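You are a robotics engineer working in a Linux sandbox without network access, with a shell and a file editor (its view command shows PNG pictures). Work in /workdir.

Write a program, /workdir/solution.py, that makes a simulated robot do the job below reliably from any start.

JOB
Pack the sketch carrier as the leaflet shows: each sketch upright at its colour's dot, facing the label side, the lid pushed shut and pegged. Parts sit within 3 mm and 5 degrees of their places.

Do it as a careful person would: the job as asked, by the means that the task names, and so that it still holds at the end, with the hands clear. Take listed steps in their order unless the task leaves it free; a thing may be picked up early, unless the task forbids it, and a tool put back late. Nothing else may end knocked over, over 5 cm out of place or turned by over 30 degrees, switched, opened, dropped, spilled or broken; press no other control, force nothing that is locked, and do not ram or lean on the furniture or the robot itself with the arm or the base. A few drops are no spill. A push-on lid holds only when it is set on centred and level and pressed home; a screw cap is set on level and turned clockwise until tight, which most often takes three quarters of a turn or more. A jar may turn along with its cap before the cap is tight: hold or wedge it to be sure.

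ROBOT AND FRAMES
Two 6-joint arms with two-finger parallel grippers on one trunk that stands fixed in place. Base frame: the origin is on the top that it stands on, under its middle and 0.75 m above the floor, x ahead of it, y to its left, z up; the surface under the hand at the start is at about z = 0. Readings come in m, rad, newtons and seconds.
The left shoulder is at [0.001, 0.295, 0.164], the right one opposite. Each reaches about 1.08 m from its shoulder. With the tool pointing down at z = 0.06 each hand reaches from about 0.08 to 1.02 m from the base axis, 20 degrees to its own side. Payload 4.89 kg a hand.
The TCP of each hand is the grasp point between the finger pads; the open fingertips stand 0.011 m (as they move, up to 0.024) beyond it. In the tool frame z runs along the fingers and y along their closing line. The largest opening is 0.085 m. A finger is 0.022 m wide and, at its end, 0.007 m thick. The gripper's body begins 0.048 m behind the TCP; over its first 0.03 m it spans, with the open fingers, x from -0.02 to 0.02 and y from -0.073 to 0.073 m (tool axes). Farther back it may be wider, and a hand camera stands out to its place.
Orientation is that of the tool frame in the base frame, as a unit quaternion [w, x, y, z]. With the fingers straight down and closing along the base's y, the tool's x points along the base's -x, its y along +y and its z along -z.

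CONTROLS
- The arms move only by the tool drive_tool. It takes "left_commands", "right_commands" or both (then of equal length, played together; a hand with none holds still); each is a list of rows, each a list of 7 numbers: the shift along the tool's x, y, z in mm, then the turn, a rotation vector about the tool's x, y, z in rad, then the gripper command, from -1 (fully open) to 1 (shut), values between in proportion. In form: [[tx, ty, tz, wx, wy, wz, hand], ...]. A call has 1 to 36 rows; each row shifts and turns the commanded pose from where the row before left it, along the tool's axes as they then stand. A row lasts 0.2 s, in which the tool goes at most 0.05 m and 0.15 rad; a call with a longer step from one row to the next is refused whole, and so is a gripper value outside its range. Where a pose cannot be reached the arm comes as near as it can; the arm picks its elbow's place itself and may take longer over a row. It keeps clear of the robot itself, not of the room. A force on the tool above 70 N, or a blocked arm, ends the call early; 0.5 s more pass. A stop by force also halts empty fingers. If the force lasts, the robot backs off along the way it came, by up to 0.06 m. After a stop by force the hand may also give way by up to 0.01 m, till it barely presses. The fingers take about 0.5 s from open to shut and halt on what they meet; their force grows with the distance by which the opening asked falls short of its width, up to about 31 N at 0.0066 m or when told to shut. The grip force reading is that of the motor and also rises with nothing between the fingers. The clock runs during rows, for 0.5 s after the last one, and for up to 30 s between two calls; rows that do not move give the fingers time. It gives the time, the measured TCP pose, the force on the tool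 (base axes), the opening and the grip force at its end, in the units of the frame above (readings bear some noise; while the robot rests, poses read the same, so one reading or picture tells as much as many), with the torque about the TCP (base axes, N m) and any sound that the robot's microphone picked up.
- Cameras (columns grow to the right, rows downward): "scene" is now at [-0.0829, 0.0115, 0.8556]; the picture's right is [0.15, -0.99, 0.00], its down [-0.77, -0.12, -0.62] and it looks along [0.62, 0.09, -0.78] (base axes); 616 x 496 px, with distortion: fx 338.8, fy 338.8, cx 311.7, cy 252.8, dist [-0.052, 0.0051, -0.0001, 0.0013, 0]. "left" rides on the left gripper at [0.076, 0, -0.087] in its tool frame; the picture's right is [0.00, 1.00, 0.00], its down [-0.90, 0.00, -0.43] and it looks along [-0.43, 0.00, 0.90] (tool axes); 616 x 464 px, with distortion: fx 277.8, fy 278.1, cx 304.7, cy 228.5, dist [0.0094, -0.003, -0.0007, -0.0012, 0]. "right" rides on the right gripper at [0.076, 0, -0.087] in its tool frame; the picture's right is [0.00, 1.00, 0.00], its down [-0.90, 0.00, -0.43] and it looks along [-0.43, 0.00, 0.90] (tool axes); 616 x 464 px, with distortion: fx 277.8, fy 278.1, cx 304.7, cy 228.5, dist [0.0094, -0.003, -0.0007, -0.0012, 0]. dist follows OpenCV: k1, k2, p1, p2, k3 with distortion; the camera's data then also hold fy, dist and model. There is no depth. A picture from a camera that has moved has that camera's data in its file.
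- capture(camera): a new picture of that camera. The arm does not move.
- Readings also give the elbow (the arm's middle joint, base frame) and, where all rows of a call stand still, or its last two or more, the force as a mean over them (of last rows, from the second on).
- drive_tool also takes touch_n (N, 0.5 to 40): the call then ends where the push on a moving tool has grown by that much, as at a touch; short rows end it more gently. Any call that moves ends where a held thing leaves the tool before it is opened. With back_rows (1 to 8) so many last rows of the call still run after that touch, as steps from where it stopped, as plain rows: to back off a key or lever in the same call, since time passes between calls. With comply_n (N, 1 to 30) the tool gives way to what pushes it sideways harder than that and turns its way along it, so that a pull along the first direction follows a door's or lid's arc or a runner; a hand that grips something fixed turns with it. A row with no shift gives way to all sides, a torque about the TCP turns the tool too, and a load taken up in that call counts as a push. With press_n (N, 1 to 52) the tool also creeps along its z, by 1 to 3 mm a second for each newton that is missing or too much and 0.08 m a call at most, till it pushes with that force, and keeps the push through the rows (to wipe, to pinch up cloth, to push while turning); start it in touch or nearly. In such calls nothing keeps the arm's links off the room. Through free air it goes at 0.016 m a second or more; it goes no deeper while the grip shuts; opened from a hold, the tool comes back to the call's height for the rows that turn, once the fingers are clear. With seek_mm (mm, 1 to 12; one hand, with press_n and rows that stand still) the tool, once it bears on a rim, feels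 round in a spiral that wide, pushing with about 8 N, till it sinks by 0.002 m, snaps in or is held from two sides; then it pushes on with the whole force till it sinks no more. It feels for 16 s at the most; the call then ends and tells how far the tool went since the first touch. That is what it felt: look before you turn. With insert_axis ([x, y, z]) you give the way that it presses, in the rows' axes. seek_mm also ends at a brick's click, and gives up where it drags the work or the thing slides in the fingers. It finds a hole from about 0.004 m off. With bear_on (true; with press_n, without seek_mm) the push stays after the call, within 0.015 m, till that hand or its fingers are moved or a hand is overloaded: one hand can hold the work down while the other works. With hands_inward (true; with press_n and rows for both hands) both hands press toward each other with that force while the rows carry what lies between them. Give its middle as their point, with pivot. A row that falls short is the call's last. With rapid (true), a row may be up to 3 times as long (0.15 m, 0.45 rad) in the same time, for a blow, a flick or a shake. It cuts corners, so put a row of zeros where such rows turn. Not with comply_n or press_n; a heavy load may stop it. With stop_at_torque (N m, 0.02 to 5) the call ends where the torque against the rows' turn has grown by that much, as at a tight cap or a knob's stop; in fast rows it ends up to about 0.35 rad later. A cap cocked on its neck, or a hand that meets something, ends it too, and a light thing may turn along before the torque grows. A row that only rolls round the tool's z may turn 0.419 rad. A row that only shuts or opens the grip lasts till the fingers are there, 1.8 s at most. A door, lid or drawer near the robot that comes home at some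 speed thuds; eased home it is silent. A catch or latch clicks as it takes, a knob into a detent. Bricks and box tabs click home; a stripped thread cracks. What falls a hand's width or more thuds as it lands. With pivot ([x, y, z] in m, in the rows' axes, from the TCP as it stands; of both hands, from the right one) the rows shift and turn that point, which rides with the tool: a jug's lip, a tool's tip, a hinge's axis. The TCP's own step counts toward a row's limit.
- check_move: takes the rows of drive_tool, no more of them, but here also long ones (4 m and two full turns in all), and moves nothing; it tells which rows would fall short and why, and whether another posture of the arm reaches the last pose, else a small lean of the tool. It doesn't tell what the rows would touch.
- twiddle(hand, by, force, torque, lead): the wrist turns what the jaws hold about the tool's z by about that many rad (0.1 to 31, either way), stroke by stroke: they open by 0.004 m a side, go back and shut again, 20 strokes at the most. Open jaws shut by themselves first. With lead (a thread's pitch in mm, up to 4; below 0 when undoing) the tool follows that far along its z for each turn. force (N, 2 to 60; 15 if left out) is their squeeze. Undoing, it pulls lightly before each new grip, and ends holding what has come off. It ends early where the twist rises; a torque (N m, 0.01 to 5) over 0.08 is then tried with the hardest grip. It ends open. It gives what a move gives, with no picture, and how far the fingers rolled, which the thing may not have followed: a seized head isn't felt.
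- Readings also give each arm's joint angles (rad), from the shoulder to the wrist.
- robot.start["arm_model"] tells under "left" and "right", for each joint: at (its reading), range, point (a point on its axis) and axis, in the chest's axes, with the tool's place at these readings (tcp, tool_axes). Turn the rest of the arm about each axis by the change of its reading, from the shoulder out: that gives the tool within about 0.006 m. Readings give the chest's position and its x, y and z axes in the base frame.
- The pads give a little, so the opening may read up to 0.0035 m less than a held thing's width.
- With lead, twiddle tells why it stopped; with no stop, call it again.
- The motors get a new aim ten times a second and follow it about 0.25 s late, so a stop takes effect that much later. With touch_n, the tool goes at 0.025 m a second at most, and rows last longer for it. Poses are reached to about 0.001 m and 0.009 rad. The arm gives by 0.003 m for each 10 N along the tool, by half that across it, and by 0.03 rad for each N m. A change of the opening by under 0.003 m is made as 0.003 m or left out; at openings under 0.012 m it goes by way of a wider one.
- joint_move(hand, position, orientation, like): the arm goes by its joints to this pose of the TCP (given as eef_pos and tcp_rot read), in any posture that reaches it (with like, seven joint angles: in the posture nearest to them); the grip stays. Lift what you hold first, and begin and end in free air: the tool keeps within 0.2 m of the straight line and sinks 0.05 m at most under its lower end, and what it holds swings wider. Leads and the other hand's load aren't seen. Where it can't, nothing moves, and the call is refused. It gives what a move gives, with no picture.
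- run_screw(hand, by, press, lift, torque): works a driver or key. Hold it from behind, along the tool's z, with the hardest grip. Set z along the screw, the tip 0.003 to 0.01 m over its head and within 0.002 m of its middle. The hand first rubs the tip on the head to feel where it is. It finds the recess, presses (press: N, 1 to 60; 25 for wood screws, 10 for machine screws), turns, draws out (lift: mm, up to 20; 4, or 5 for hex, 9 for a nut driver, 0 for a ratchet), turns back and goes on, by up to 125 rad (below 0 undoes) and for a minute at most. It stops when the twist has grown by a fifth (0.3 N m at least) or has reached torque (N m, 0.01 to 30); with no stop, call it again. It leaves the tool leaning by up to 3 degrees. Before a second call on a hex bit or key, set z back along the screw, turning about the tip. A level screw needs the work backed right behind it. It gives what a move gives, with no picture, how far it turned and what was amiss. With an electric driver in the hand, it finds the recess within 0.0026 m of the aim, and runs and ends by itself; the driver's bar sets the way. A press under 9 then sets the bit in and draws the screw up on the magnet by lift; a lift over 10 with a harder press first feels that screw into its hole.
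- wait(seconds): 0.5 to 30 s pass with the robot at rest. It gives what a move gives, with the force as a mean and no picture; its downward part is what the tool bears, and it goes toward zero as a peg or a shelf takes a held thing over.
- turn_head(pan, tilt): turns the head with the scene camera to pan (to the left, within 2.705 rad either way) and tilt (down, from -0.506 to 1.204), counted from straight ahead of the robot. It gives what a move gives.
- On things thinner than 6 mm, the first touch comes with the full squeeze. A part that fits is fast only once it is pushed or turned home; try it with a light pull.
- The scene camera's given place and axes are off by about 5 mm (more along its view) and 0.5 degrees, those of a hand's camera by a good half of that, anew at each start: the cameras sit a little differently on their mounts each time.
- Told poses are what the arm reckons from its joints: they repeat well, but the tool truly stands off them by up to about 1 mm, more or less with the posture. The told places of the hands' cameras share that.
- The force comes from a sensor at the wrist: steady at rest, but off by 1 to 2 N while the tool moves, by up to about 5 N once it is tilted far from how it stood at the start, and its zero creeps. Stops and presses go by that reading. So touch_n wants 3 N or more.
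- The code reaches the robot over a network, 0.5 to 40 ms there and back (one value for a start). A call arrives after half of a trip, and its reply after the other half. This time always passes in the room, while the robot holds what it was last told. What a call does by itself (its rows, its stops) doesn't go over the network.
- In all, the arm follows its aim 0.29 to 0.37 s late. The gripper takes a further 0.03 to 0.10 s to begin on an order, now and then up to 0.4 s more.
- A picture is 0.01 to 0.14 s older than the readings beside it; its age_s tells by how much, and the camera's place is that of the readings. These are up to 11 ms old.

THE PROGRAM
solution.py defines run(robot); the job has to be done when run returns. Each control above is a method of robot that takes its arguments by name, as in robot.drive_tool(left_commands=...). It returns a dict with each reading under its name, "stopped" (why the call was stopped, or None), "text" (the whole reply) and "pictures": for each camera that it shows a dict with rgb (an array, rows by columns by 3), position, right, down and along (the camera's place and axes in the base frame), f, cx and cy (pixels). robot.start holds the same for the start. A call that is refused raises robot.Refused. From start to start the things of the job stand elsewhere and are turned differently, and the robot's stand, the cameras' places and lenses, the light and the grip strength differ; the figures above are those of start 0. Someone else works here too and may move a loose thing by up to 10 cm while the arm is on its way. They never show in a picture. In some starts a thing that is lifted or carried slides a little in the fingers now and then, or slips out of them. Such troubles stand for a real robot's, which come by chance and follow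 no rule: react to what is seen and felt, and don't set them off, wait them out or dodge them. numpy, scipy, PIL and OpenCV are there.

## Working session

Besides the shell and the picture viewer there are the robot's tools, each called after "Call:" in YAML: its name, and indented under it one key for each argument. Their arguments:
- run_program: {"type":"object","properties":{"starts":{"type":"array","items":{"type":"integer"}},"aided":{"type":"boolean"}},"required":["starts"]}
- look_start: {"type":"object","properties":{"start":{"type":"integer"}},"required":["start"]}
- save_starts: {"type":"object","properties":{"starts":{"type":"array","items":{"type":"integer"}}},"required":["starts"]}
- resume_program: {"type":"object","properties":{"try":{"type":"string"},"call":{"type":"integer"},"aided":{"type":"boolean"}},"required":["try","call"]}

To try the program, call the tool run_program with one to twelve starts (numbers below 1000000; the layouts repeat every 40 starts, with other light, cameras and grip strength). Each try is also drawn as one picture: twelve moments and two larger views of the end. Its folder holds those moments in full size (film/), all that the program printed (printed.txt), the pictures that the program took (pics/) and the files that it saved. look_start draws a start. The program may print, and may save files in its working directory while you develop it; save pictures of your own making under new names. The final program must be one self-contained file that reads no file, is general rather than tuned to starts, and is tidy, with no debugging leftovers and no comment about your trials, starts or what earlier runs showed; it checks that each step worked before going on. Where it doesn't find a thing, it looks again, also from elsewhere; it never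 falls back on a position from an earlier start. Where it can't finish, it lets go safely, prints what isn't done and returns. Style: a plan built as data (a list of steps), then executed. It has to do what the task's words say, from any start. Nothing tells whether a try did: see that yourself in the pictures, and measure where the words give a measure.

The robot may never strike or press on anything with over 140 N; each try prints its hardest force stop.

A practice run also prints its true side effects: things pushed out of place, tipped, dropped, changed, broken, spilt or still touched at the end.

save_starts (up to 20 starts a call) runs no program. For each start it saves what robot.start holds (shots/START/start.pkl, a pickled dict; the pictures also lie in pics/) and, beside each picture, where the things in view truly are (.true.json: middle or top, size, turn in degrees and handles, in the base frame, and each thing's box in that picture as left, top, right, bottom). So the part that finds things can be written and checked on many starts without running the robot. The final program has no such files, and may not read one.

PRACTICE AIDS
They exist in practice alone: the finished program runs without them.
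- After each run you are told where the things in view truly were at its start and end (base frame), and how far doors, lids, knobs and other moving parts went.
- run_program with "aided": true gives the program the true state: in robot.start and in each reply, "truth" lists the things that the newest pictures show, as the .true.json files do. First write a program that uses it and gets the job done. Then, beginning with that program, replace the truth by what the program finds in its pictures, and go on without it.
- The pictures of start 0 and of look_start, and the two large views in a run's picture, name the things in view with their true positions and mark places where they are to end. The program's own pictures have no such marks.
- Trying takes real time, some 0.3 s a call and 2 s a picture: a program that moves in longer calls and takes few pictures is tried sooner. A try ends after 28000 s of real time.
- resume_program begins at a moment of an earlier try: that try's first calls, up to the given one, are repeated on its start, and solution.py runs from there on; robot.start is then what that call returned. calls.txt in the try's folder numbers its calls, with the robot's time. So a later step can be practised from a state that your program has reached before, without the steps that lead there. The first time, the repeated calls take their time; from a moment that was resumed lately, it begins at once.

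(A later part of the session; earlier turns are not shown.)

```bash
cd /workdir; for s in 38 2 12 8 1; do echo "=== $s"; grep -n "DROP\|PRINT\|PINCH\|      sight_fallen\|drag_free\|CHECK\|force" runs/054_start$s/log.txt | cut -c1-220 | head -40; done; cat dev/exp_near.py
```

```text
=== 38
51:DROP left 4 [402.5 355.7 217.7]
53:PRINT pack the yellow sketch: it slipped out of the left hand
120:      sight_fallen [331.7 359.9  12. ] y-178.7 t78.5,-0.7
121:      CHECK reaches/way_to/can_follow left hand would fall short: row 22 (row 22: the arm would meet the robot's body; short by 0.006 m and 0.0 rad; no clear posture reaches the last pose 
122:      CHECK reaches/way_to/can_follow left hand would fall short: row 22 (row 22: the arm would meet the robot's body; short by 0.006 m and 0.0 rad; no clear posture reaches the last pose 
123:      CHECK reaches/way_to/can_follow left hand would fall short: row 24 (row 24: the arm would meet the robot's body; short by 0.006 m and 0.0 rad; no clear posture reaches the last pose 
124:      CHECK reaches/way_to/can_follow left hand would fall short: row 24 (row 24: the arm would meet the robot's body; short by 0.007 m and 0.017 rad; no clear posture reaches the last pos
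125:      CHECK reaches/way_to/can_follow left hand would fall short: row 31 (row 31: the arm would meet the robot's body; short by 0.02 m and 0.0 rad; no clear posture reaches the last pose f
126:      CHECK reaches/way_to/can_follow left hand would fall short: row 31 (row 31: the arm would meet the robot's body; short by 0.02 m and 0.0 rad; no clear posture reaches the last pose f
127:      CHECK reaches/way_to/can_follow left hand would fall short: row 29 (row 29: the arm would meet the robot's body; short by 0.004 m and 0.0 rad; no clear posture reaches the last pose 
128:      CHECK reaches/way_to/can_follow left hand would fall short: row 32, 33, 34 (row 32: the arm would meet the robot's body; short by 0.005 m and 0.017 rad; no clear posture reaches the 
129:      CHECK reaches/way_to/can_follow left hand would fall short: row 19 (row 19: the arm would meet the robot's body; short by 0.02 m and 0.0 rad; no clear posture reaches the last pose f
130:      CHECK reaches/way_to/can_follow left hand would fall short: row 19 (row 19: the arm would meet the robot's body; short by 0.02 m and 0.0 rad; no clear posture reaches the last pose f
131:      CHECK reaches/way_to/can_follow left hand would fall short: row 35 (row 35: the arm would meet the robot's body; short by 0.006 m and 0.0 rad; no clear posture reaches the last pose 
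132:      CHECK reaches/way_to/can_follow left hand would fall short: row 22 (row 22: the arm would meet the robot's body; short by 0.023 m and 0.052 rad; no clear posture reaches the last pos
133:      CHECK reaches/way_to/can_follow left hand would fall short: row 8 (row 8: the arm would meet the robot's body; short by 0.02 m and 0.0 rad; no clear posture reaches the last pose fro
134:      CHECK reaches/way_to/can_follow left hand would fall short: row 8 (row 8: the arm would meet the robot's body; short by 0.02 m and 0.0 rad; no clear posture reaches the last pose fro
135:      CHECK reaches/way_to/can_follow left hand would fall short: row 27 (row 27: the arm would meet the robot's body; short by 0.004 m and 0.0 rad; no clear posture reaches the last pose 
136:      CHECK reaches/way_to/can_follow left hand would fall short: row 11 (row 11: the arm would meet the robot's body; short by 0.024 m and 0.052 rad; no clear posture reaches the last pos
137:PRINT pack the yellow sketch: there is no room for the fingers round it
173:      sight_fallen [331.7 360.1  12. ] y-178.3 t78.3,-0.6
174:      CHECK reaches/way_to/can_follow left hand would fall short: row 22 (row 22: the arm would meet the robot's body; short by 0.006 m and 0.0 rad; no clear posture reaches the last pose 
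175:      CHECK reaches/way_to/can_follow left hand would fall short: row 22 (row 22: the arm would meet the robot's body; short by 0.006 m and 0.0 rad; no clear posture reaches the last pose 
176:      CHECK reaches/way_to/can_follow left hand would fall short: row 24 (row 24: the arm would meet the robot's body; short by 0.006 m and 0.0 rad; no clear posture reaches the last pose 
177:      CHECK reaches/way_to/can_follow left hand would fall short: row 24 (row 24: the arm would meet the robot's body; short by 0.009 m and 0.017 rad; no clear posture reaches the last pos
178:      CHECK reaches/way_to/can_follow left hand would fall short: row 31 (row 31: the arm would meet the robot's body; short by 0.02 m and 0.0 rad; no clear posture reaches the last pose f
179:      CHECK reaches/way_to/can_follow left hand would fall short: row 31 (row 31: the arm would meet the robot's body; short by 0.02 m and 0.0 rad; no clear posture reaches the last pose f
180:      CHECK reaches/way_to/can_follow left hand would fall short: row 29 (row 29: the arm would meet the robot's body; short by 0.006 m and 0.0 rad; no clear posture reaches the last pose 
181:      CHECK reaches/way_to/can_follow left hand would fall short: row 32, 33, 34 (row 32: the arm would meet the robot's body; short by 0.007 m and 0.017 rad; no clear posture reaches the 
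182:      CHECK reaches/way_to/can_follow left hand would fall short: row 19 (row 19: the arm would meet the robot's body; short by 0.02 m and 0.0 rad; no clear posture reaches the last pose f
183:      CHECK reaches/way_to/can_follow left hand would fall short: row 19 (row 19: the arm would meet the robot's body; short by 0.02 m and 0.0 rad; no clear posture reaches the last pose f
184:      CHECK reaches/way_to/can_follow left hand would fall short: row 35 (row 35: the arm would meet the robot's body; short by 0.006 m and 0.0 rad; no clear posture reaches the last pose 
185:      CHECK reaches/way_to/can_follow left hand would fall short: row 22 (row 22: the arm would meet the robot's body; short by 0.024 m and 0.052 rad; no clear posture reaches the last pos
186:      CHECK reaches/way_to/can_follow left hand would fall short: row 8 (row 8: the arm would meet the robot's body; short by 0.02 m and 0.0 rad; no clear posture reaches the last pose fro
187:      CHECK reaches/way_to/can_follow left hand would fall short: row 8 (row 8: the arm would meet the robot's body; short by 0.02 m and 0.0 rad; no clear posture reaches the last pose fro
188:      CHECK reaches/way_to/can_follow left hand would fall short: row 27 (row 27: the arm would meet the robot's body; short by 0.006 m and 0.0 rad; no clear posture reaches the last pose 
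189:      CHECK reaches/way_to/can_follow left hand would fall short: row 11 (row 11: the arm would meet the robot's body; short by 0.024 m and 0.052 rad; no clear posture reaches the last pos
190:PRINT pack the yellow sketch: there is no room for the fingers round it
204:DROP right 3 [ 402.7 -220.   195.3]
206:PRINT pack the blue sketch: it slipped out of the right hand
=== 2
51:DROP left 3 [402.9 355.9 195.3]
53:PRINT pack the yellow sketch: it slipped out of the left hand
103:DROP right 3 [ 402.6 -220.1  195.3]
105:PRINT pack the blue sketch: it slipped out of the right hand
168:      sight_fallen [ 334.4 -223.3   12.6] y-179.7 t80.1,0.6
169: 219.9 r pinch_fallen/drag_free [ 274.4 -220.1   39. ] e[-0.3 -0.4 -0.3] r[-0.   0.2 -0. ] F[1.  0.2 0.5] gap0.0  
170: 222.4 r pinch_fallen/drag_free [ 274.4 -220.1   14. ] e[ 0.6 -0.5 11.1] r[ 0.  -0.2 -0. ] F[0.5 0.3 0.5] gap0.0 TOUCH 
171: 223.7 r pinch_fallen/drag_free [ 292.  -220.5   24.1] e[-11.    0.    0.8] r[0. 0. 0.] F[ 2.3 -0.4  2.1] gap0.0 TOUCH 
172: 224.9 r pinch_fallen/drag_free [ 281.  -220.5   54.9] e[-1.2 -0.2  0.1] r[0. 0. 0.] F[ 0.7 -0.3 -0.4] gap0.0  
199:      sight_fallen [ 334.9 -223.2   12.6] y-179.7 t77.8,0.7
200: 301.9 r pinch_fallen/drag_free [ 275.3 -220.1   39. ] e[-0.   0.6  0.5] r[ 0.  0. -0.] F[ 1.  -0.1  0. ] gap0.0  
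201: 304.4 r pinch_fallen/drag_free [ 275.3 -220.1   14. ] e[ 0.5  0.7 11. ] r[ 0.  -0.2 -0. ] F[0.8 0.2 0.3] gap0.0 TOUCH 
202: 305.7 r pinch_fallen/drag_free [ 291.8 -219.3   24. ] e[-11.1  -0.3   1. ] r[0. 0. 0.] F[1.3 0.1 0.4] gap0.0 TOUCH 
203: 306.9 r pinch_fallen/drag_free [ 280.7 -219.6   55. ] e[-0.3 -0.1 -0.3] r[0. 0. 0.] F[ 0.8 -0.1 -0.3] gap0.0  
224:      sight_fallen [ 334.9 -223.    12.3] y-179.2 t77.4,0.8
225: 372.2 r pinch_fallen/drag_free [ 275.4 -220.    39. ] e[-0.8  0.9  0.7] r[ 0.2  0.3 -0.2] F[0.9 0.1 0.5] gap0.0  
226: 374.6 r pinch_fallen/drag_free [ 275.4 -220.    14. ] e[-0.7  1.2 11. ] r[ 0.2  0.2 -0.2] F[ 0.9 -0.1  0.9] gap0.0 TOUCH 
227: 375.9 r pinch_fallen/drag_free [ 290.7 -218.6   24. ] e[-10.2  -0.9   1.1] r[-0.  -0.2  0.1] F[2.3 0.2 2. ] gap0.0 TOUCH 
228: 377.1 r pinch_fallen/drag_free [ 280.5 -219.5   55.1] e[-0.5 -0.2 -0.3] r[ 0.1  0.1 -0.1] F[ 0.8 -0.1 -0.1] gap0.0  
229:PRINT pack the blue sketch: there is no room for the fingers round it
266:      sight_fallen [ 335.  -222.8   12.3] y-178.6 t77.8,0.9
267: 458.7 r pinch_fallen/drag_free [ 275.5 -219.8   39. ] e[ 0.  -0.2  0.6] r[0.1 0.2 0.2] F[1.  0.  1.4] gap0.0  
268: 461.1 r pinch_fallen/drag_free [ 275.5 -219.8   14. ] e[ 0.3 -0.2 11. ] r[0.1 0.2 0.2] F[ 1.2 -0.7  1.2] gap0.0 TOUCH 
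269: 462.4 r pinch_fallen/drag_free [ 291.8 -219.6   24. ] e[-11.2   0.    1. ] r[ 0.  -0.2 -0. ] F[1.6 0.5 0.9] gap0.0 TOUCH 
270: 463.6 r pinch_fallen/drag_free [ 280.6 -219.6   55. ] e[-0.1  0.1 -0.3] r[ 0.2  0.  -0. ] F[ 0.4 -0.5 -0.1] gap0.0  
291:      sight_fallen [ 336.2 -222.9   12.9] y179.3 t79.6,0.3
292: 521.4 r pinch_fallen/drag_free [ 276.2 -220.2   39. ] e[-0.3 -0.3  0.4] r[-0.4  0.1 -0.1] F[ 0.9 -0.2  0.4] gap0.0  
293: 523.8 r pinch_fallen/drag_free [ 276.2 -220.2   14. ] e[-0.  -0.5 10.9] r[-0.2 -0.  -0. ] F[ 1.2 -0.3  0.8] gap0.0 TOUCH 
294: 525.1 r pinch_fallen/drag_free [ 291.2 -220.9   23.9] e[-10.7  -0.5   1.2] r[0. 0. 0.] F[1.5 0.1 0.4] gap0.0 TOUCH 
295: 526.3 r pinch_fallen/drag_free [ 280.5 -221.4   55.1] e[-0.4  0.1 -0.5] r[0. 0. 0.] F[ 1.5 -0.2  0. ] gap0.0  
316:      sight_fallen [ 335.2 -223.    12.2] y-178.7 t77.6,0.9
317: 588.9 r pinch_fallen/drag_free [ 275.6 -220.1   39. ] e[-0.5 -0.4  0.3] r[-0.   0.2  0.2] F[ 1.3 -0.8 -0.3] gap0.0  
318: 591.3 r pinch_fallen/drag_free [ 275.6 -220.1   14. ] e[ 0.3 -0.4 11. ] r[-0.   0.2  0.2] F[ 0.9 -0.1  0.8] gap0.0 TOUCH 
319: 592.6 r pinch_fallen/drag_free [ 291.9 -220.2   24. ] e[-10.9   0.4   1. ] r[0. 0. 0.] F[1.  0.3 0.5] gap0.0 TOUCH 
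320: 593.8 r pinch_fallen/drag_free [ 281.  -219.8   55. ] e[-0.6 -0.2  0.1] r[ 0.  -0.2 -0. ] F[ 1.4 -0.5 -0.1] gap0.0  
321:PRINT pack the blue sketch: there is no room for the fingers round it
323:PRINT Not done: pack the blue sketch; take the hands away
=== 12
51:DROP left 3 [452.2 353.9 195.3]
53:PRINT pack the yellow sketch: it slipped out of the left hand
103:DROP right 4 [ 452.6 -219.7  217.7]
105:PRINT pack the blue sketch: it slipped out of the right hand
168:      sight_fallen [ 378.9 -219.5   11. ] y179.7 t78.5,0.1
169: 230.2 r pinch_fallen/drag_free [ 319.1 -218.7   39. ] e[ 0.5 -0.1  0.7] r[-0.   0.2 -0.2] F[0.1 0.3 0.3] gap0.0  
170: 232.7 r pinch_fallen/drag_free [ 319.1 -218.7   14. ] e[ 0.4 -0.1 11.3] r[-0.   0.2 -0.1] F[-0.6  0.5  0.9] gap0.0 TOUCH 
171: 234.3 r pinch_fallen/drag_free [ 339.5 -218.9   24.3] e[-10.5  -0.2   0.9] r[-0.1 -0.1 -0.1] F[1.1 0.3 2.1] gap0.0 TOUCH 
172: 235.6 r pinch_fallen/drag_free [ 329.  -219.1   55.2] e[-0.7  0.  -0.4] r[ 0.1  0.1 -0. ] F[-0.2  0.1  0.2] gap0.0  
193:      sight_fallen [ 381.6 -219.1   11.5] y-178.8 t77.7,0.3
194: 299.1 r pinch_fallen/drag_free [ 322.  -218.8   39. ] e[-0.1 -1.   0.2] r[-0.1  0.1 -0. ] F[0.4 0.2 0.7] gap0.0  
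195: 301.6 r pinch_fallen/drag_free [ 322.  -218.8   14. ] e[ 0.2 -0.7 11.4] r[ 0.  0. -0.] F[0.  0.5 1.2] gap0.0 TOUCH 
196: 302.9 r pinch_fallen/drag_free [ 339.2 -219.1   24.4] e[-12.7   0.1   0.8] r[-0.2  0.   0. ] F[0.2 0.  0.7] gap0.0 TOUCH 
197: 304.3 r pinch_fallen/drag_free [ 326.5 -219.    55.2] e[-0.1  0.  -0.2] r[ 0.1 -0.1  0. ] F[-0.1  0.1  0.5] gap0.0  
218:      sight_fallen [ 381.6 -219.1   11.5] y-179.8 t77.7,0.1
219: 367.7 r pinch_fallen/drag_free [ 322.  -218.9   39. ] e[ 0.3  0.4 -0. ] r[0.1 0.2 0.2] F[-0.3  0.2  0.6] gap0.0  
220: 370.1 r pinch_fallen/drag_free [ 322.  -218.9   14. ] e[ 0.9  0.3 11.4] r[0.1 0.1 0.2] F[0.1 0.2 0.8] gap0.0 TOUCH 
221: 371.4 r pinch_fallen/drag_free [ 339.9 -218.5   24.4] e[-13.2   0.1   0.8] r[0. 0. 0.] F[0.3 0.4 0.3] gap0.0 TOUCH 
222: 372.7 r pinch_fallen/drag_free [ 326.7 -218.4   55.2] e[-0.2  0.2 -0.6] r[ 0.2 -0.2 -0.1] F[ 0.  -0.2 -0.4] gap0.0  
223:PRINT pack the blue sketch: there is no room for the fingers round it
260:      sight_fallen [ 381.6 -219.1   11.6] y179.4 t77.8,-0.1
261: 452.3 r pinch_fallen/drag_free [ 322.  -218.9   39. ] e[ 0.  -0.4  0.5] r[-0.   0.2 -0.2] F[-0.2  0.   0.5] gap0.0  
262: 454.8 r pinch_fallen/drag_free [ 322.  -218.9   14. ] e[ 0.5  0.1 11.3] r[-0.   0.2 -0. ] F[0.3 0.5 1. ] gap0.0 TOUCH 
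263: 456.1 r pinch_fallen/drag_free [ 339.5 -219.    24.3] e[-13.    0.3   0.9] r[0. 0. 0.] F[-0.2  0.4  0.4] gap0.0 TOUCH 
264: 457.4 r pinch_fallen/drag_free [ 326.5 -218.7   55.2] e[-0.2 -0.1  0.1] r[ 0.  -0.2  0. ] F[0.1 0.1 0.1] gap0.0  
285:      sight_fallen [ 381.5 -219.    11.5] y179.7 t77.5,-0.0
286: 519.5 r pinch_fallen/drag_free [ 322.  -218.8   39. ] e[-0.3  0.2 -0.3] r[-0.2 -0.   0.2] F[-0.1  0.3  0.6] gap0.0  
287: 521.9 r pinch_fallen/drag_free [ 322.  -218.8   14. ] e[ 0.1  0.1 11.1] r[-0.2 -0.   0.2] F[-0.6  0.2  1.1] gap0.0 TOUCH 
288: 523.2 r pinch_fallen/drag_free [ 339.1 -218.8   24.1] e[-12.6  -0.6   1.1] r[0. 0. 0.] F[0.1 0.2 0.6] gap0.0 TOUCH 
289: 524.5 r pinch_fallen/drag_free [ 326.5 -219.4   55.2] e[-0.7  0.   0.1] r[ 0.1 -0.1  0. ] F[-0.2  0.5 -0.2] gap0.0  
310:      sight_fallen [ 381.4 -219.    11.7] y179.8 t77.6,0.0
311: 585.7 r pinch_fallen/drag_free [ 321.8 -218.8   39. ] e[-0.1  0.2 -0. ] r[-0.   0.2 -0.1] F[0.1 0.3 1. ] gap0.0  
312: 588.2 r pinch_fallen/drag_free [ 321.8 -218.8   14. ] e[ 0.4  0.4 11.4] r[-0.   0.2 -0. ] F[-0.6  0.6  1.1] gap0.0 TOUCH 
313: 589.7 r pinch_fallen/drag_free [ 340.2 -218.5   24.4] e[-11.   -0.5   0.9] r[0. 0. 0.] F[1.4 0.3 2.8] gap0.0 TOUCH 
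314: 591.0 r pinch_fallen/drag_free [ 329.2 -219.    55.3] e[-0.7  0.  -0.8] r[ 0.1 -0.1 -0. ] F[-0.5  0.2  0.2] gap0.0  
315:PRINT pack the blue sketch: there is no room for the fingers round it
317:PRINT Not done: pack the blue sketch; take the hands away
=== 8
51:DROP left 4 [403.5 253.9 217.7]
53:PRINT pack the yellow sketch: it slipped out of the left hand
120:      sight_fallen [337.  254.1  12.8] y-94.0 t89.7,0.3
121: 146.3 l pinch_fallen/drag_free [352.  253.7  53.3] e[-0.6 -0.3  0.8] r[ 0.   0.  -0.1] F[ 0.7 -0.4  0.2] gap0.0  
122: 149.0 l pinch_fallen/drag_free [352.  253.7  28.3] e[ 0.3 -0.2  9.2] r[-0.   0.2 -0.1] F[ 1.1 -0.5  0.9] gap0.0 TOUCH 
123: 153.6 l pinch_fallen/drag_free [353.9 312.9  36.1] e[0.2 0.2 1.2] r[-0.2 -0.2  0. ] F[ 1.1 -3.   6.5] gap0.0  
124: 154.9 l pinch_fallen/drag_free [353.9 312.9  66.1] e[-0.4  0.5 -0.9] r[0. 0. 0.] F[ 0.5 -0.5  0.1] gap0.0  
145:      sight_fallen [338.6 281.3  13.1] y-139.1 t89.5,0.4
146:      PINCH left merit -0.6 open 16.8 back [ 1.5 81.5 57.9] slide [ -0.2 -11.   -0.1]
202:DROP right 3 [ 402.2 -320.3  195.3]
204:PRINT pack the blue sketch: it slipped out of the right hand
243:      sight_fallen [ 332.5 -321.5   12. ] y176.1 t77.5,0.2
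244:      CHECK reaches/way_to/can_follow right hand would fall short: row 18 (row 18: the arm would meet the robot's body; short by 0.019 m and 0.0 rad; no clear posture reaches the last pose
245:      CHECK reaches/way_to/can_follow right hand would fall short: row 18 (row 18: the arm would meet the robot's body; short by 0.019 m and 0.0 rad; no clear posture reaches the last pose
246:      CHECK reaches/way_to/can_follow right hand would fall short: row 22 (row 22: the arm would meet the robot's body; short by 0.019 m and 0.0 rad; no clear posture reaches the last pose
247:      CHECK reaches/way_to/can_follow right hand would fall short: row 21 (row 21: the arm would meet the robot's body; short by 0.023 m and 0.052 rad; no clear posture reaches the last po
248:      CHECK reaches/way_to/can_follow right hand would fall short: row 30 (row 30: the arm would meet the robot's body; short by 0.019 m and 0.0 rad; no clear posture reaches the last pose
249:      CHECK reaches/way_to/can_follow right hand would fall short: row 30 (row 30: the arm would meet the robot's body; short by 0.019 m and 0.0 rad; no clear posture reaches the last pose
250:      CHECK reaches/way_to/can_follow right hand would fall short: row 31 (row 31: the arm would meet the robot's body; short by 0.019 m and 0.0 rad; no clear posture reaches the last pose
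251:      CHECK reaches/way_to/can_follow right hand would fall short: row 32, 33 (row 32: the arm would meet the robot's body; short by 0.043 m and 0.087 rad; no clear posture reaches the las
252:      CHECK reaches/way_to/can_follow right hand would fall short: row 22 (row 22: the arm would meet the robot's body; short by 0.003 m and 0.0 rad; no clear posture reaches the last pose
253:      CHECK reaches/way_to/can_follow right hand would fall short: row 22 (row 22: the arm would meet the robot's body; short by 0.003 m and 0.0 rad; no clear posture reaches the last pose
254:      CHECK reaches/way_to/can_follow right hand would fall short: row 22 (row 22: the arm would meet the robot's body; short by 0.003 m and 0.0 rad; no clear posture reaches the last pose
255:      CHECK reaches/way_to/can_follow right hand would fall short: row 23 (row 23: the arm would meet the robot's body; short by 0.004 m and 0.0 rad; no clear posture reaches the last pose
256:      CHECK reaches/way_to/can_follow right hand would fall short: row 8 (row 8: the arm would meet the robot's body; short by 0.019 m and 0.0 rad; no clear posture reaches the last pose f
257:      CHECK reaches/way_to/can_follow right hand would fall short: row 8 (row 8: the arm would meet the robot's body; short by 0.019 m and 0.0 rad; no clear posture reaches the last pose f
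258:      CHECK reaches/way_to/can_follow right hand would fall short: row 31 (row 31: the arm would meet the robot's body; short by 0.019 m and 0.0 rad; no clear posture reaches the last pose
259:      CHECK reaches/way_to/can_follow right hand would fall short: row 11 (row 11: the arm would meet the robot's body; short by 0.023 m and 0.052 rad; no clear posture reaches the last po
260: 382.1 r pinch_fallen/drag_free [ 317.9 -320.5   49.3] e[ 0.1 -0.   0.7] r[-0.   0.2 -0.2] F[0.1 0.2 0. ] gap0.0  
261: 384.6 r pinch_fallen/drag_free [ 317.9 -320.5   24.3] e[ 0.1  0.1 11.7] r[-0.   0.2 -0.2] F[-0.7  0.2  1.8] gap0.0 TOUCH 
262: 389.4 r pinch_fallen/drag_free [ 339.4 -262.3   38.8] e[-2.2 -4.4  0.8] r[ 0.2 -0.2 -0. ] F[0.2 0.8 3.3] gap0.0 TOUCH 
263: 390.7 r pinch_fallen/drag_free [ 337.2 -266.7   69.6] e[-0.7 -0.5 -2. ] r[-0.2  0.   0. ] F[ 0.3 -0.2 -0.3] gap0.0  
284:      sight_fallen [ 343.5 -289.7   13.8] y-179.3 t79.4,0.7
285: 443.4 r pinch_fallen/drag_free [ 328.8 -289.9   51.6] e[-0.4 -0.4  0.6] r[-0.3  0.2  0.2] F[ 0.2 -0.3 -0.1] gap0.0  
286: 445.9 r pinch_fallen/drag_free [ 328.8 -289.9   26.6] e[ 0.  -0.7 11.5] r[-0.2 -0.   0.2] F[ 0.  -0.1  1.5] gap0.0 TOUCH 
287: 450.8 r pinch_fallen/drag_free [ 345.2 -231.    42. ] e[ 0.2 -0.5 -0.4] r[-0.2 -0.   0. ] F[ 0.1 -0.6 -0.4] gap0.0  
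288: 452.0 r pinch_fallen/drag_free [ 345.2 -231.    72. ] e[-0.1 -0.6 -0.2] r[0. 0. 0.] F[ 0.3 -0.2 -0.6] gap0.0  
309:      sight_fallen [ 343.3 -274.3   13.4] y-178.3 t81.0,1.1
310: 496.5 r pinch_fallen/drag_free [ 328.4 -274.7   51.6] e[0.  0.  0.6] r[-0.2  0.4 -0.2] F[ 0.5 -0.8  0.1] gap0.0  
311: 499.1 r pinch_fallen/drag_free [ 328.4 -274.7   26.6] e[-0.5 -0.2 11.2] r[-0.2  0.4 -0.2] F[ 0.  -0.5  1.3] gap0.0 TOUCH 
=== 1
51:DROP left 3 [502.5 405.8 195.3]
53:PRINT pack the yellow sketch: it slipped out of the left hand
103:DROP right 3 [ 503.1 -170.2  195.3]
105:PRINT pack the blue sketch: it slipped out of the right hand
168:      sight_fallen [ 441.2 -170.2   12. ] y139.2 t89.8,-0.1
169:      PINCH right merit -1.5 open 14.7 back [ -0.9 -81.8  57.6] slide [ 0.1 11.  -0. ]
191:PRINT pack the blue sketch: it slipped out of the left hand
231:      sight_fallen [463.3 256.3  12.5] y72.4 t90.0,0.0
232: 338.3 l pinch_fallen/drag_free [448.5 254.4  53. ] e[ 0.2  0.2 -0.5] r[0.2 0.  0.1] F[ 0.  -0.4  0.6] gap0.0  
233: 340.8 l pinch_fallen/drag_free [448.5 254.4  28. ] e[ 1.  -0.3 10.2] r[ 0.1 -0.1  0.2] F[0.1 0.  1.9] gap0.0 TOUCH 
234: 344.9 l pinch_fallen/drag_free [490.7 229.3  37.2] e[-1.1 -0.3  0.7] r[0. 0. 0.] F[-1.9  1.5  5.3] gap0.0  
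235: 346.2 l pinch_fallen/drag_free [490.7 229.3  67.2] e[-0.7 -0.5 -0.4] r[ 0.  -0.2 -0. ] F[ 0.  -0.6 -0.4] gap0.0  
258:      sight_fallen [484.6 243.5  12.3] y-94.2 t89.6,-0.4
266:PRINT pack the blue sketch: it doesn't tip up
268:PRINT Not done: pack the blue sketch; take the hands away

SEED, CHANCE, MOST = 0, 0.3, 3
_ST = {"left": {}, "right": {}}; _RNG = []; _COUNT = [0]
def _drive(self, **k):
    side = "left" if "left_commands" in k else "right"
    rows, hand, st = np.array(k[side + "_commands"]), getattr(self.job, side), _ST[side]
    if rows[0, 6] < 0.999:
        st.clear()
    elif "at" not in st:
        if not _RNG: _RNG.append(np.random.default_rng(int(abs(self.job.left.mount[0]) * 1e9) + SEED))
        st["at"] = hand.pose.origin
        st["left"] = _RNG[0].choice([0, 1, 1, 2, 2]) if _FIRST[0] else None; _FIRST[0] = False
    elif st["left"] is not None and "touch_n" not in k and hand.gap > 0.001:
        pose = hand.aim
        for i, row in enumerate(rows):
            pose = pose.nudged(np.r_[row[:3] / 1000, row[3:6]])
            if np.linalg.norm(pose.origin - st["at"]) > 0.06 or np.linalg.norm(row[3:6]) > 0.08:
                st["left"] -= 1
            if st["left"] < 0:
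                st["left"] = None; _COUNT[0] += 1
                new = np.r_[rows, np.zeros((4, 7))][:min(i + 3, 36)]
                new[:, 6] = 1; new[i:, 6] = 1 - 2 * (max(hand.gap + 0.008, 0.0125)) / 0.085
                _log("DROP", side, i, pose.origin * 1000)
                self.r.drive_tool(**{side + "_commands": new.tolist()})
                r = dict(self.r.drive_tool(**{side + "_commands": [[0] * 6 + [1]] * 2}))
                r["stopped"] = "injected: the held thing left the tool"
                return r
    return self.r.drive_tool(**k)
_Spy.drive_tool = _drive
GOES, ROUNDS = 3, 2

_FIRST = [False]
_ops = take_standing
def take_standing(job, name):
    _FIRST[0] = name not in job.faces
    return _ops(job, name)
PLAN = [s for s in PLAN if "lid" not in s.what and (s.action is not pack_sketch or s.arguments[0] in ("blue", "yellow"))]
GOES, ROUNDS = 3, 1
```

```bash
cd /workdir; cat src/h_hand.py src/i_job.py src/j_room.py
```

```text
class Hand:
    """Moves one hand and reads its sensors."""

    TRAVEL_Z = 0.24

    def __init__(self, robot, side):
        self.robot, self.side, self.reply = robot, side, robot.start
        self.arm = Arm(robot.start, side)
        self.outward = 1 if side == "left" else -1
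        self.rest = Pose([0.36, 0.34 * self.outward, 0.38], pointing(-90))
        self.mount = np.zeros(7)
        self.aim = self.pose
        self.camera = self.pose.inverse() * View(robot.start["pictures"][side]).told
        self.opening = 0.085
        self.picked_at = None
        self.travel_z = self.TRAVEL_Z
        self.first_joints = self.read("joint angles")

    def read(self, name):
        return np.array(self.reply[f"{self.side}_{name}"])

    @property
    def pose(self):
        return Pose(self.read("eef_pos"), Rotation.from_quat(np.roll(self.read("tcp_rot"), -1)).as_matrix()).raised(self.mount[6])

    @property
    def gap(self):
        return float(self.read("finger_gap"))

    def remount(self, mount):
        self.aim, self.mount = self.aim.raised(mount[6] - self.mount[6]), mount

    def route(self, goals, step=0.045):
        return self.arm.route(self.aim, self.read("joint angles")[self.arm.used], goals, step)

    def rows(self, path):
        steps = [a.inverse() * b for a, b in zip([self.aim, *path], path)]
        return np.array([[*(1000 * row.origin), *turn_of(row.axes), 1 - 2 * self.opening / 0.085] for row in steps])

    def can_follow(self, *goals):
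        """Whether the joints allow a way through the goals on which the robot keeps clear of itself."""
        path = self.route(goals)
        if path is None:
            return False
        rows = self.rows(path[::-1][::1 + len(path) // 36][::-1])
        return "fall short" not in self.robot.check_move(**{f"{self.side}_commands": rows.tolist()})["text"]

    def move(self, *goals, step=0.045, opening=None, still=0, touch=None):
        """Goes straight through the goals, step by step; tells whether a touch of that many newtons ended it."""
        path = self.route(goals, step)
        if path is None:
            raise Trouble(f"the {self.side} hand cannot reach there")
        self.opening = self.opening if opening is None else opening
        end = path[-1] if path else self.aim
        rows = self.rows(path + [end] * still)
        guard = {} if touch is None else {"touch_n": touch}
        for first in range(0, len(rows), 36):
            self.reply = self.robot.drive_tool(**{f"{self.side}_commands": rows[first:first + 36].tolist()}, **guard)
            if self.reply["stopped"]:
                return self.stopped(self.reply["stopped"])
        return self.arrived(end, touch is None and np.linalg.norm(rows[:, :3], axis=1).sum() > 15)

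    def stopped(self, reason):
        self.aim = self.pose
        if "left the tool" in reason:
            raise Slip(self)
        if "as much as was asked" not in reason:
            raise Trouble(reason)
        return True

    def arrived(self, goal, freely):
        """Keeps track of the commanded pose, which the robot doesn't tell, and which free moves reveal."""
        miss = goal.inverse() * self.pose
        if np.linalg.norm(miss.origin) > 0.012 or np.linalg.norm(turn_of(miss.axes)) > 0.1:
            self.aim = self.pose
            raise Trouble(f"the {self.side} hand fell short")
        self.aim = goal.nudged(np.r_[0.5 * miss.origin, 0.3 * turn_of(miss.axes)]) if freely else goal
        return False

    def way_to(self, goal, *beyond):
        """The corners of a way to the goal that passes above everything on the board and can go on from there; or None."""
        start, end = (pose.at_height(max(pose.origin[2], self.travel_z)) for pose in (self.aim, goal))
        level = max(start.origin[2], end.origin[2])
        leaning_out = [Pose(pose.origin, about("x", -25 * self.outward) @ pose.axes) for pose in (start, end)]
        ways_over = [[start.at_height(level), end.at_height(level), goal], [start, end, goal], [start, self.rest, end, goal], [*leaning_out, goal]]
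        if np.linalg.norm((goal.origin - self.aim.origin)[:2]) < 0.02 and np.linalg.norm(turn_of(goal.axes.T @ self.aim.axes)) < 0.2:
            ways_over = [[goal]]
        return next((way for way in ways_over if self.can_follow(*way, *beyond)), None)

    def reaches(self, *goals):
        return self.way_to(*goals) is not None

    def travel(self, goal, *beyond, **options):
        way = self.way_to(goal, *beyond)
        if way is None:
            raise Trouble(f"the {self.side} hand cannot reach there")
        self.move(*way, **options)

    def park(self):
        if np.linalg.norm(self.aim.origin - self.rest.origin) < 0.01:
            return
        if self.reaches(self.rest):
            return self.travel(self.rest)
        self.move(self.aim.at_height(max(self.aim.origin[2], self.TRAVEL_Z)))
        self.reply = self.robot.joint_move(hand=self.side, position=self.rest.origin.tolist(), like=self.first_joints.tolist(),
                                           orientation=np.roll(Rotation.from_matrix(self.rest.axes).as_quat(), 1).tolist())
        self.aim = self.pose

    def vantage(self, point, yaw, distance, tilt=0.0, above=0.0):
        """The pose from which the camera has the point in its middle, or above that by a share of the distance."""
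        axes = pointing(yaw, tilt)
        return Pose(point - axes @ self.camera.point([0, -above * distance, distance]), axes)

    def facing(self, point, toward, distance):
        """A pose from which the camera, standing toward that side of the point, sees it clear of the fingers; or None."""
        toward = unit(np.array(toward, float))
        yaw, tilt = heading(toward) if toward[2] < 0.999 else 90, np.degrees(np.arccos(toward[2]))
        poses = [self.vantage(point, yaw + turn, distance, sign * tilt, 0.38) for turn, sign in ((180, -1), (0, 1))]
        return next((pose for pose in poses if self.reaches(pose)), None)

    def look(self):
        return View(self.robot.capture(camera=self.side)["pictures"][self.side], self.mount)

    def look_from(self, pose, *beyond, **options):
        self.travel(pose, *beyond, still=2, **options)
        return self.look()

    def reach_for(self, grasp):
        """Brings the open fingers down round a thing, gently over the last stretch; gives the pose that this began at."""
        approach = grasp.backed(0.025)
        self.move(approach)
        if self.move(grasp, step=0.005, touch=6) and np.linalg.norm(self.pose.origin - grasp.origin) > 0.004:
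            self.move(approach, step=0.01)
            raise Trouble("the fingers met something on their way in")
        return approach

    def take(self, grasp, width):
        """Shuts the fingers on a thing of that width."""
        approach, opening = self.reach_for(grasp), self.opening
        self.move(opening=0.0, still=4)
        if abs(self.gap - width) > 0.0022:
            self.move(opening=opening, still=3)
            self.move(approach, step=0.01)
            raise Trouble("the fingers missed it")

    def lift(self, travel_z=TRAVEL_Z, gently=0.0):
        """Goes slowly at first if asked, so that the fingers can follow a thing that swings into line with them."""
        self.picked_at, self.travel_z = self.aim, travel_z
        if gently:
            self.move(self.aim.raised(gently), step=0.004)
        self.move(self.aim.at_height(max(travel_z, self.picked_at.origin[2] + 0.13)), step=0.025)

    def check_grip(self):
        if self.gap < 0.0008:
            raise Slip(self)

    def release(self, opening, rise, aside=0.0):
        """Opens only as far as asked, giving way a little to one side, and draws the fingers straight back."""
        self.picked_at, self.travel_z = None, self.TRAVEL_Z
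        self.move(self.aim.shifted(aside), opening=opening, still=3)
        self.move(self.aim.backed(rise), step=0.01)

    def clear(self):
        """Sets down what the hand holds where it took it from, and goes to rest."""
        if self.picked_at is not None and self.gap > 0.0008:
            self.travel(self.picked_at.raised(0.035))
            self.move(self.picked_at.raised(-0.002), step=0.003, touch=4)
        if self.opening == 0:
            self.release(self.gap + 0.01, 0.04)
        self.park()


# ---------------------------------------------------------------- the job

class Job:
    """The hands, and what is known of the things."""

    def __init__(self, robot):
        self.robot = robot
        self.left, self.right = Hand(robot, "left"), Hand(robot, "right")
        self.board = self.leaflet = self.carrier = self.lid = self.socket = None
        self.stands, self.faces, self.lost_at = {}, {}, {}
        self.begun, self.packed, self.tried = set(), set(), []

    def other(self, hand):
        return self.right if hand is self.left else self.left

    def use(self, hand):
        """Gets the other hand out of this one's way."""
        self.other(hand).park()
        return hand

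    def hand_for(self, point):
        return self.left if point[1] > self.carrier.origin[1] else self.right

    def scene(self):
        return View(self.robot.capture(camera="scene")["pictures"]["scene"])

    def overviews(self):
        """Pictures of the whole work place, each from somewhere else."""
        for hand, x, y in [(self.left, 0.52, 0.05), (self.right, 0.62, -0.12), (self.left, 0.62, 0.25), (self.right, 0.46, -0.25)]:
            yield self.use(hand).look_from(Pose([x, y, 0.42], pointing(0)))

    def see_carrier(self, view):
        """Takes the carrier's pose from a picture; tells whether it showed."""
        dots = find_dots(view, self.carrier.point([0, DOT_Y, 0]), 0.09)
        dots = dots if len(dots) >= 3 else find_dots(view, self.carrier.origin, 0.26)
        carrier = fit_carrier(view, dots)
        self.carrier = carrier or self.carrier
        return carrier is not None

    def watch_carrier(self, hand, place, **options):
        """Looks at the carrier from a place in its frame, again if it has moved, and from beside if need be."""
        for aside in [0, 0, 0.015, -0.015, 0.03]:
            before = self.carrier
            view = hand.look_from(before * place.shifted([aside, 0, abs(aside)]), **options)
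            if self.see_carrier(view) and np.linalg.norm(self.carrier.origin - before.origin) < 0.008:
                return view
        raise Unseen("the carrier's dots don't show")

    def on_carrier(self, point):
        return np.abs(self.carrier.inverse().point(point)[:2]).max() < CARRIER_HALF + 0.005

    def inset(self, points):
        """How far within the board's edges the points are."""
        return (BOARD_HALF - np.abs(self.board.inverse().point(points)[..., :2])).min(-1)

    def floor_at(self, view, pixel):
        """The height of what shows at a pixel: the carrier's top or the board."""
        return RAIL_Z + 0.003 if self.on_carrier(view.onto(pixel, RAIL_Z)[0]) else BOARD_Z

    def first_go(self, name):
        first = name not in self.begun
        self.begun.add(name)
        return first


def find_carrier(job):
    for view in job.overviews():
        middle = view.onto(view.centre - [0, 60], RAIL_Z)[0]
        job.carrier = fit_carrier(view, find_dots(view, middle, 0.3))
        if job.carrier is not None:
            job.lid = find_lid(view, job.on_carrier)
            job.leaflet = find_leaflet(View(job.robot.start["pictures"]["scene"]), job.carrier.origin + [-0.275, 0.03, 0])
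            job.left.arm.leaflet_x = job.right.arm.leaflet_x = job.carrier.origin[0] - 0.29
            return
    raise Trouble("the carrier doesn't show")


def calibrate(job, side):
    """Finds out how a hand's camera sits, from the carrier's dots."""
    hand = job.use(getattr(job, side))
    hand.remount(np.zeros(7))
    job.watch_carrier(hand, Pose([0, 0.04, 0.3], pointing(-90)))
    sightings = []
    for z, yaw, tilt in [(0.3, -90, 0), (0.2, -90, -20), (0.2, -90, 25), (0.2, -90, 0), (0.2, 0, 0)]:
        hand.move(job.carrier * Pose([0, 0.04, z], pointing(yaw, tilt)), still=2)
        view = hand.look()
        dots = find_dots(view, job.carrier.point([0, DOT_Y, 0]), 0.09)
        sightings += [(view, dots)] * (len(dots) >= 3)
    if len(sightings) < 4:
        raise Trouble("too few of the carrier's dots show")
    mount, carrier, miss = fit_mount(sightings, job.carrier)
    if miss > 0.8:
        raise Trouble("the pictures of the carrier don't agree")
    hand.remount(mount)
    job.carrier, job.board = carrier, carrier * Pose(BOARD_MIDDLE)


# ---------------------------------------------------------------- keeping clear of things

def box_points(pose, half, spacing=0.007):
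    grid = np.meshgrid(*(np.linspace(-size, size, 2 + int(2 * size / spacing)) for size in half))
    return pose.point(np.stack(grid, -1).reshape(-1, 3))


def carrier_points(job):
    walls = []
    for yaw, top in [(0, RIM_Z), (90, RAIL_Z), (180, RIM_Z), (270, RIM_Z)]:
        wall = job.carrier * flat_pose(0, 0, yaw) * Pose([CARRIER_HALF - 0.003, 0, (top + BOARD_Z) / 2])
        walls.append(box_points(wall, [0.003, CARRIER_HALF, (top - BOARD_Z) / 2]))
    return np.concatenate(walls)


def leaflet_points(job):
    return box_points(job.leaflet * LEAFLET_SHEET, LEAFLET_HALF, 0.02)


def handle_points(lid):
    return box_points(lid.raised(-HANDLE_HALF[2]), HANDLE_HALF)


def obstacle_points(job, name, near):
    """Points near a place on the carrier, the leaflet, the lid's handle, the socket, the stands and all sketches but the named one."""
    points = [carrier_points(job), leaflet_points(job)]
    if job.lid is not None and name != "lid":
        points.append(handle_points(job.lid))
    if job.socket is not None:
        points += [job.socket.point(np.c_[SOCKET_RADIUS * COMPASS.T, np.full(len(COMPASS.T), z)]) for z in (0, -0.007, -0.014)]
    for other, stand in job.stands.items():
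        points.append(box_points(stand.at_height(STAND_TOP_Z - 0.005), [0.012, 0.035, 0.005]))
        if other != name:
            points.append(box_points(job.carrier * slot_of(other) if other in job.packed else stand, SKETCH_HALF * [0, 1, 1]))
    points = np.concatenate(points)
    return points[np.linalg.norm(points - near, axis=1) < 0.35]


def finger_reach(opening):
    """How far the fingertips stand beyond the TCP."""
    return 0.024 - 0.013 * (opening / 0.085) ** 2


def gripper_boxes(opening):
    """The middles and half sizes of boxes round the fingers, their links, the body, the wrist and the camera."""
    tip, half = finger_reach(opening), opening / 2
    x, width, length, first, last = np.array([
        (0, 0.011, half + 0.008, tip - 0.03, tip), (0, 0.012, half + 0.018, tip - 0.043, tip - 0.03),
        (0, 0.02, half + 0.032, tip - 0.065, tip - 0.043), (0, 0.02, min(half + 0.042, 0.073), tip - 0.08, tip - 0.065),
        (0, 0.02, 0.067, -0.095, tip - 0.08), (0, 0.04, 0.043, -0.16, -0.063), (0, 0.06, 0.06, -0.34, -0.16),
        (0.07, 0.026, 0.03, -0.125, -0.075)]).T
    return np.c_[x, 0 * x, (first + last) / 2], np.c_[width, length, (last - first) / 2]


def gripper_points(tool, opening):
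    return np.concatenate([box_points(tool * Pose(middle), half, 0.015) for middle, half in zip(*gripper_boxes(opening))])


def clearance(points, tool, opening):
    """How far the gripper would be from the points."""
    local = tool.inverse().point(points)
    return min((np.abs(local - middle) - half).max(1).min(initial=1.0) for middle, half in zip(*gripper_boxes(opening)))


def gripper_corners(tool, opening):
    middles, halves = gripper_boxes(opening)
    return tool.point([middles + halves * signs for signs in itertools.product((-1, 1), repeat=3)]).reshape(-1, 3)


def floor_gap(job, tool, opening):
    """How far the gripper would be above the board, or above the table beside it."""
    corners = gripper_corners(tool, opening)
    return (corners[:, 2] - BOARD_Z * (job.inset(corners) > -0.004)).min()
```

```bash
cd /workdir; grep -n "SKETCH_\|BOARD_\|STAND" src/a_head.py; sed -n 160,172p runs/054_start2/log.txt | cut -c1-170; sed -n 305,345p runs/054_start8/log.txt | cut -c1-170 | grep -v CHECK; cat dev/show.py; ls runs/054_start2 | head -5; ls runs/054_start2/film
```

```text
14:BOARD_Z = 0.011
15:BOARD_MIDDLE, BOARD_HALF = (0.035, 0.044, 0.0), np.array([0.165, 0.38])
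24:SKETCH_LENGTH, SKETCH_HEIGHT, SKETCH_THICKNESS = 0.125, 0.090, 0.003
25:STAND_TOP_Z = 0.031
      fit_carrier 0 None
      find_fallen 0.96 [ 332.5 -223.8   11.8] y-178.2 t78.2,1.0 n[-20.4  -0.6  97.9] top[-97.8   5.5 -20.4]
 188.5 r pinch_fallen/locate_fallen/sight_fallen [ 367.8 -222.2  197. ] e[ 0.6 -0.1  0.6] r[-0.1  0.2  0.2] F[0.  0.  0.2] gap14.7  
   PIC 42 right pinch_fallen/locate_fallen/sight_fallen TRUTH 
      find_fallen 0.94 [ 333.4 -223.9   12.2] y-179.6 t78.5,0.7 n[-19.9  -0.1  98. ] top[-97.8   5.5 -19.9]
 198.9 r pinch_fallen/locate_fallen/sight_fallen [ 316.1 -224.3  199.9] e[ 0.2 -1.  -0.3] r[ 0.1 -0.2  0.3] F[ 1.1 -0.1 -0.5] gap14.7  
   PIC 43 right pinch_fallen/locate_fallen/sight_fallen TRUTH 
      find_fallen 0.81 [ 335.3 -222.7   12.9] y-180.0 t81.7,0.4 n[-14.5  -0.   98.9] top[-98.8   4.9 -14.5]
      sight_fallen [ 334.4 -223.3   12.6] y-179.7 t80.1,0.6
 219.9 r pinch_fallen/drag_free [ 274.4 -220.1   39. ] e[-0.3 -0.4 -0.3] r[-0.   0.2 -0. ] F[1.  0.2 0.5] gap0.0  
 222.4 r pinch_fallen/drag_free [ 274.4 -220.1   14. ] e[ 0.6 -0.5 11.1] r[ 0.  -0.2 -0. ] F[0.5 0.3 0.5] gap0.0 TOUCH 
 223.7 r pinch_fallen/drag_free [ 292.  -220.5   24.1] e[-11.    0.    0.8] r[0. 0. 0.] F[ 2.3 -0.4  2.1] gap0.0 TOUCH 
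 224.9 r pinch_fallen/drag_free [ 281.  -220.5   54.9] e[-1.2 -0.2  0.1] r[0. 0. 0.] F[ 0.7 -0.3 -0.4] gap0.0  
      find_fallen 0.97 [ 343.4 -274.2   13.4] y-178.9 t81.3,1.0 n[-15.1  -0.3  98.9] top[-98.4   9.8 -15. ]
 484.4 r pinch_fallen/locate_fallen/sight_fallen [ 436.6 -274.6  177.6] e[-0.4 -0.3 -0.3] r[-0.4  0.  -0.3] F[-0.3 -0.7 -0.3] gap14.9  
   PIC 76 right pinch_fallen/locate_fallen/sight_fallen TRUTH 
      find_fallen 0.97 [ 343.1 -274.3   13.4] y-177.8 t80.7,1.3 n[-16.1  -0.6  98.7] top[-98.2  10.2 -15.9]
      sight_fallen [ 343.3 -274.3   13.4] y-178.3 t81.0,1.1
 496.5 r pinch_fallen/drag_free [ 328.4 -274.7   51.6] e[0.  0.  0.6] r[-0.2  0.4 -0.2] F[ 0.5 -0.8  0.1] gap0.0  
 499.1 r pinch_fallen/drag_free [ 328.4 -274.7   26.6] e[-0.5 -0.2 11.2] r[-0.2  0.4 -0.2] F[ 0.  -0.5  1.3] gap0.0 TOUCH 
 501.7 r pinch_fallen/drag_free [ 327.4 -304.6   41.1] e[ 1.1 -0.3 -1. ] r[ 0.2 -0.4  0. ] F[ 0.5  0.  -0.3] gap0.0  
 503.2 r pinch_fallen/drag_free [ 327.4 -304.6   71.1] e[-0.1 -0.1 -0.6] r[ 0.2 -0.6  0. ] F[ 0.1 -0.4 -0.5] gap0.0  
PRINT pack the blue sketch: there is no room for the fingers round it
 505.9 r clear_hands/clear/park [ 360. -340.  380.] e[-0.7 -1.4  0. ] r[ 0.2 -0.1 -0.1] F[ 0.5  0.1 -0.4] gap0.0  
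 510.1 l sketch_is_packed/watch_carrier [419.9 -93.6 240. ] e[-1.  -0.7  1.3] r[-0.3  0.  -0.1] F[ 0.4 -0.5  0.6] gap14.9  
   PIC 77 left sketch_is_packed/watch_carrier TRUTH blue [ 343. -279.   13.] y84.0 t99
      fit_carrier 6 [466.  -94.4   0. ] y-0.2 t-0.0,0.0
      edge contrast 3
      edge_shows False
 514.0 l locate_standing/sight_standing/park [360. 340. 380.] e[-0.6 -0.3  0. ] r[-0.4 -0.1 -0.2] F[0.5 0.  0.5] gap14.9  
 516.7 r take_standing/locate_standing/sight_standing [ 311.3 -350.3  210. ] e[ 0.  -0.1 -0.5] r[ 0.2 -0.1 -0.1] F[ 0.  -0.6  0.5] gap14.9  
   PIC 78 right take_standing/locate_standing/sight_standing TRUTH 
      find_sketch [ 343.1 -279.2   13.6] y-179.5 t80.8,-1.0
 519.1 r take_standing/locate_standing/sight_standing [ 261.3 -350.3  210. ] e[-0.2 -0.3 -0.4] r[ 0.2 -0.1 -0.2] F[ 0.3 -0.4 -0.1] gap14.9  
   PIC 79 right take_standing/locate_standing/sight_standing TRUTH 
      find_sketch [ 343.2 -279.4   13.5] y-179.1 t81.2,-1.0
 521.4 r take_standing/locate_standing/sight_standing [ 311.3 -350.3  210. ] e[ 0.4 -0.1  0.4] r[ 0.2 -0.1 -0.2] F[ 0.3 -0.3 -0.1] gap14.9  
   PIC 80 right take_standing/locate_standing/sight_standing TRUTH 
      find_sketch [ 343.  -279.1   13.5] y-179.1 t80.7,-1.1
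 524.6 r pinch_fallen/locate_fallen/sight_in_carrier [ 376.  -104.1  270. ] e[-1.5  0.9 -0.4] r[-0.  -0.2  0. ] F[ 0.3 -0.7 -0.1] gap14.9  
   PIC 81 right pinch_fallen/locate_fallen/sight_in_carrier TRUTH 
 526.6 r pinch_fallen/locate_fallen/sight_in_carrier [ 436.  -104.3  270. ] e[0.4 0.3 0.2] r[-0.  -0.2  0. ] F[-0.2 -0.7  0.2] gap14.9  
   PIC 82 right pinch_fallen/locate_fallen/sight_in_carrier TRUTH 
 528.5 r pinch_fallen/locate_fallen/sight_in_carrier [ 496.  -104.5  270. ] e[-0.2 -0.2  0.4] r[-0.  -0.2  0. ] F[-0.3 -0.2 -0.2] gap14.9  
   PIC 83 right pinch_fallen/locate_fallen/sight_in_carrier TRUTH 
 530.5 r pinch_fallen/locate_fallen/sight_in_carrier [ 556.  -104.7  270. ] e[-0.3  0.4 -0.1] r[-0.  -0.2  0. ] F[-0.3 -0.5 -0.3] gap14.9  
   PIC 84 right pinch_fallen/locate_fallen/sight_in_carrier TRUTH 
      fit_carrier 6 [465.  -93.3  -0. ] y-0.0 t-0.0,0.0
      sight_in_carrier 0.08 [491.  -86.4  59.4] n[ 61.4 -31.9  72.2] top[-75.4   3.4  65.6]
 535.4 r pinch_fallen/locate_fallen/fallen_spots [ 402.  -361.8  340.6] e[0.4 0.2 0.2] r[ 0.   0.  -0.2] F[ 0.1 -0.7  0.2] gap14.9  
   PIC 85 right pinch_fallen/locate_fallen/fallen_spots TRUTH 
      fit_carrier 0 None
      find_fallen 0.97 [ 343.  -279.3   12.9] y178.2 t80.7,0.6 n[-16.1   0.5  98.7] top[-98.2  10.  -16.1]
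 546.0 r pinch_fallen/locate_fallen/sight_fallen [ 382.9 -280.3  197.4] e[-0.1 -0.4  0.2] r[-0.1  0.2  0.3] F[ 0.8 -0.5  0.2] gap14.9  
from common import *
# show.py cols scale run:n,n,n run:n ...
ims=[]
for a in sys.argv[3:]:
    r,ns=a.split(':')
    for n in ns.split(','):
        im=np.clip(rp(r,int(n))[0].rgb,0,255).astype(np.uint8).copy(); cv2.putText(im,f'{r} {n}',(5,18),0,0.6,(255,0,0),2); ims.append(im)
mont(ims,int(sys.argv[1]),scale=float(sys.argv[2]))
calls.txt
film
film.png
log.txt
p001.pkl
00_0s.png
01_23s.png
02_55s.png
03_79s.png
04_104s.png
05_143s.png
06_165s.png
07_236s.png
08_299s.png
09_384s.png
10_540s.png
11_597s.png
```

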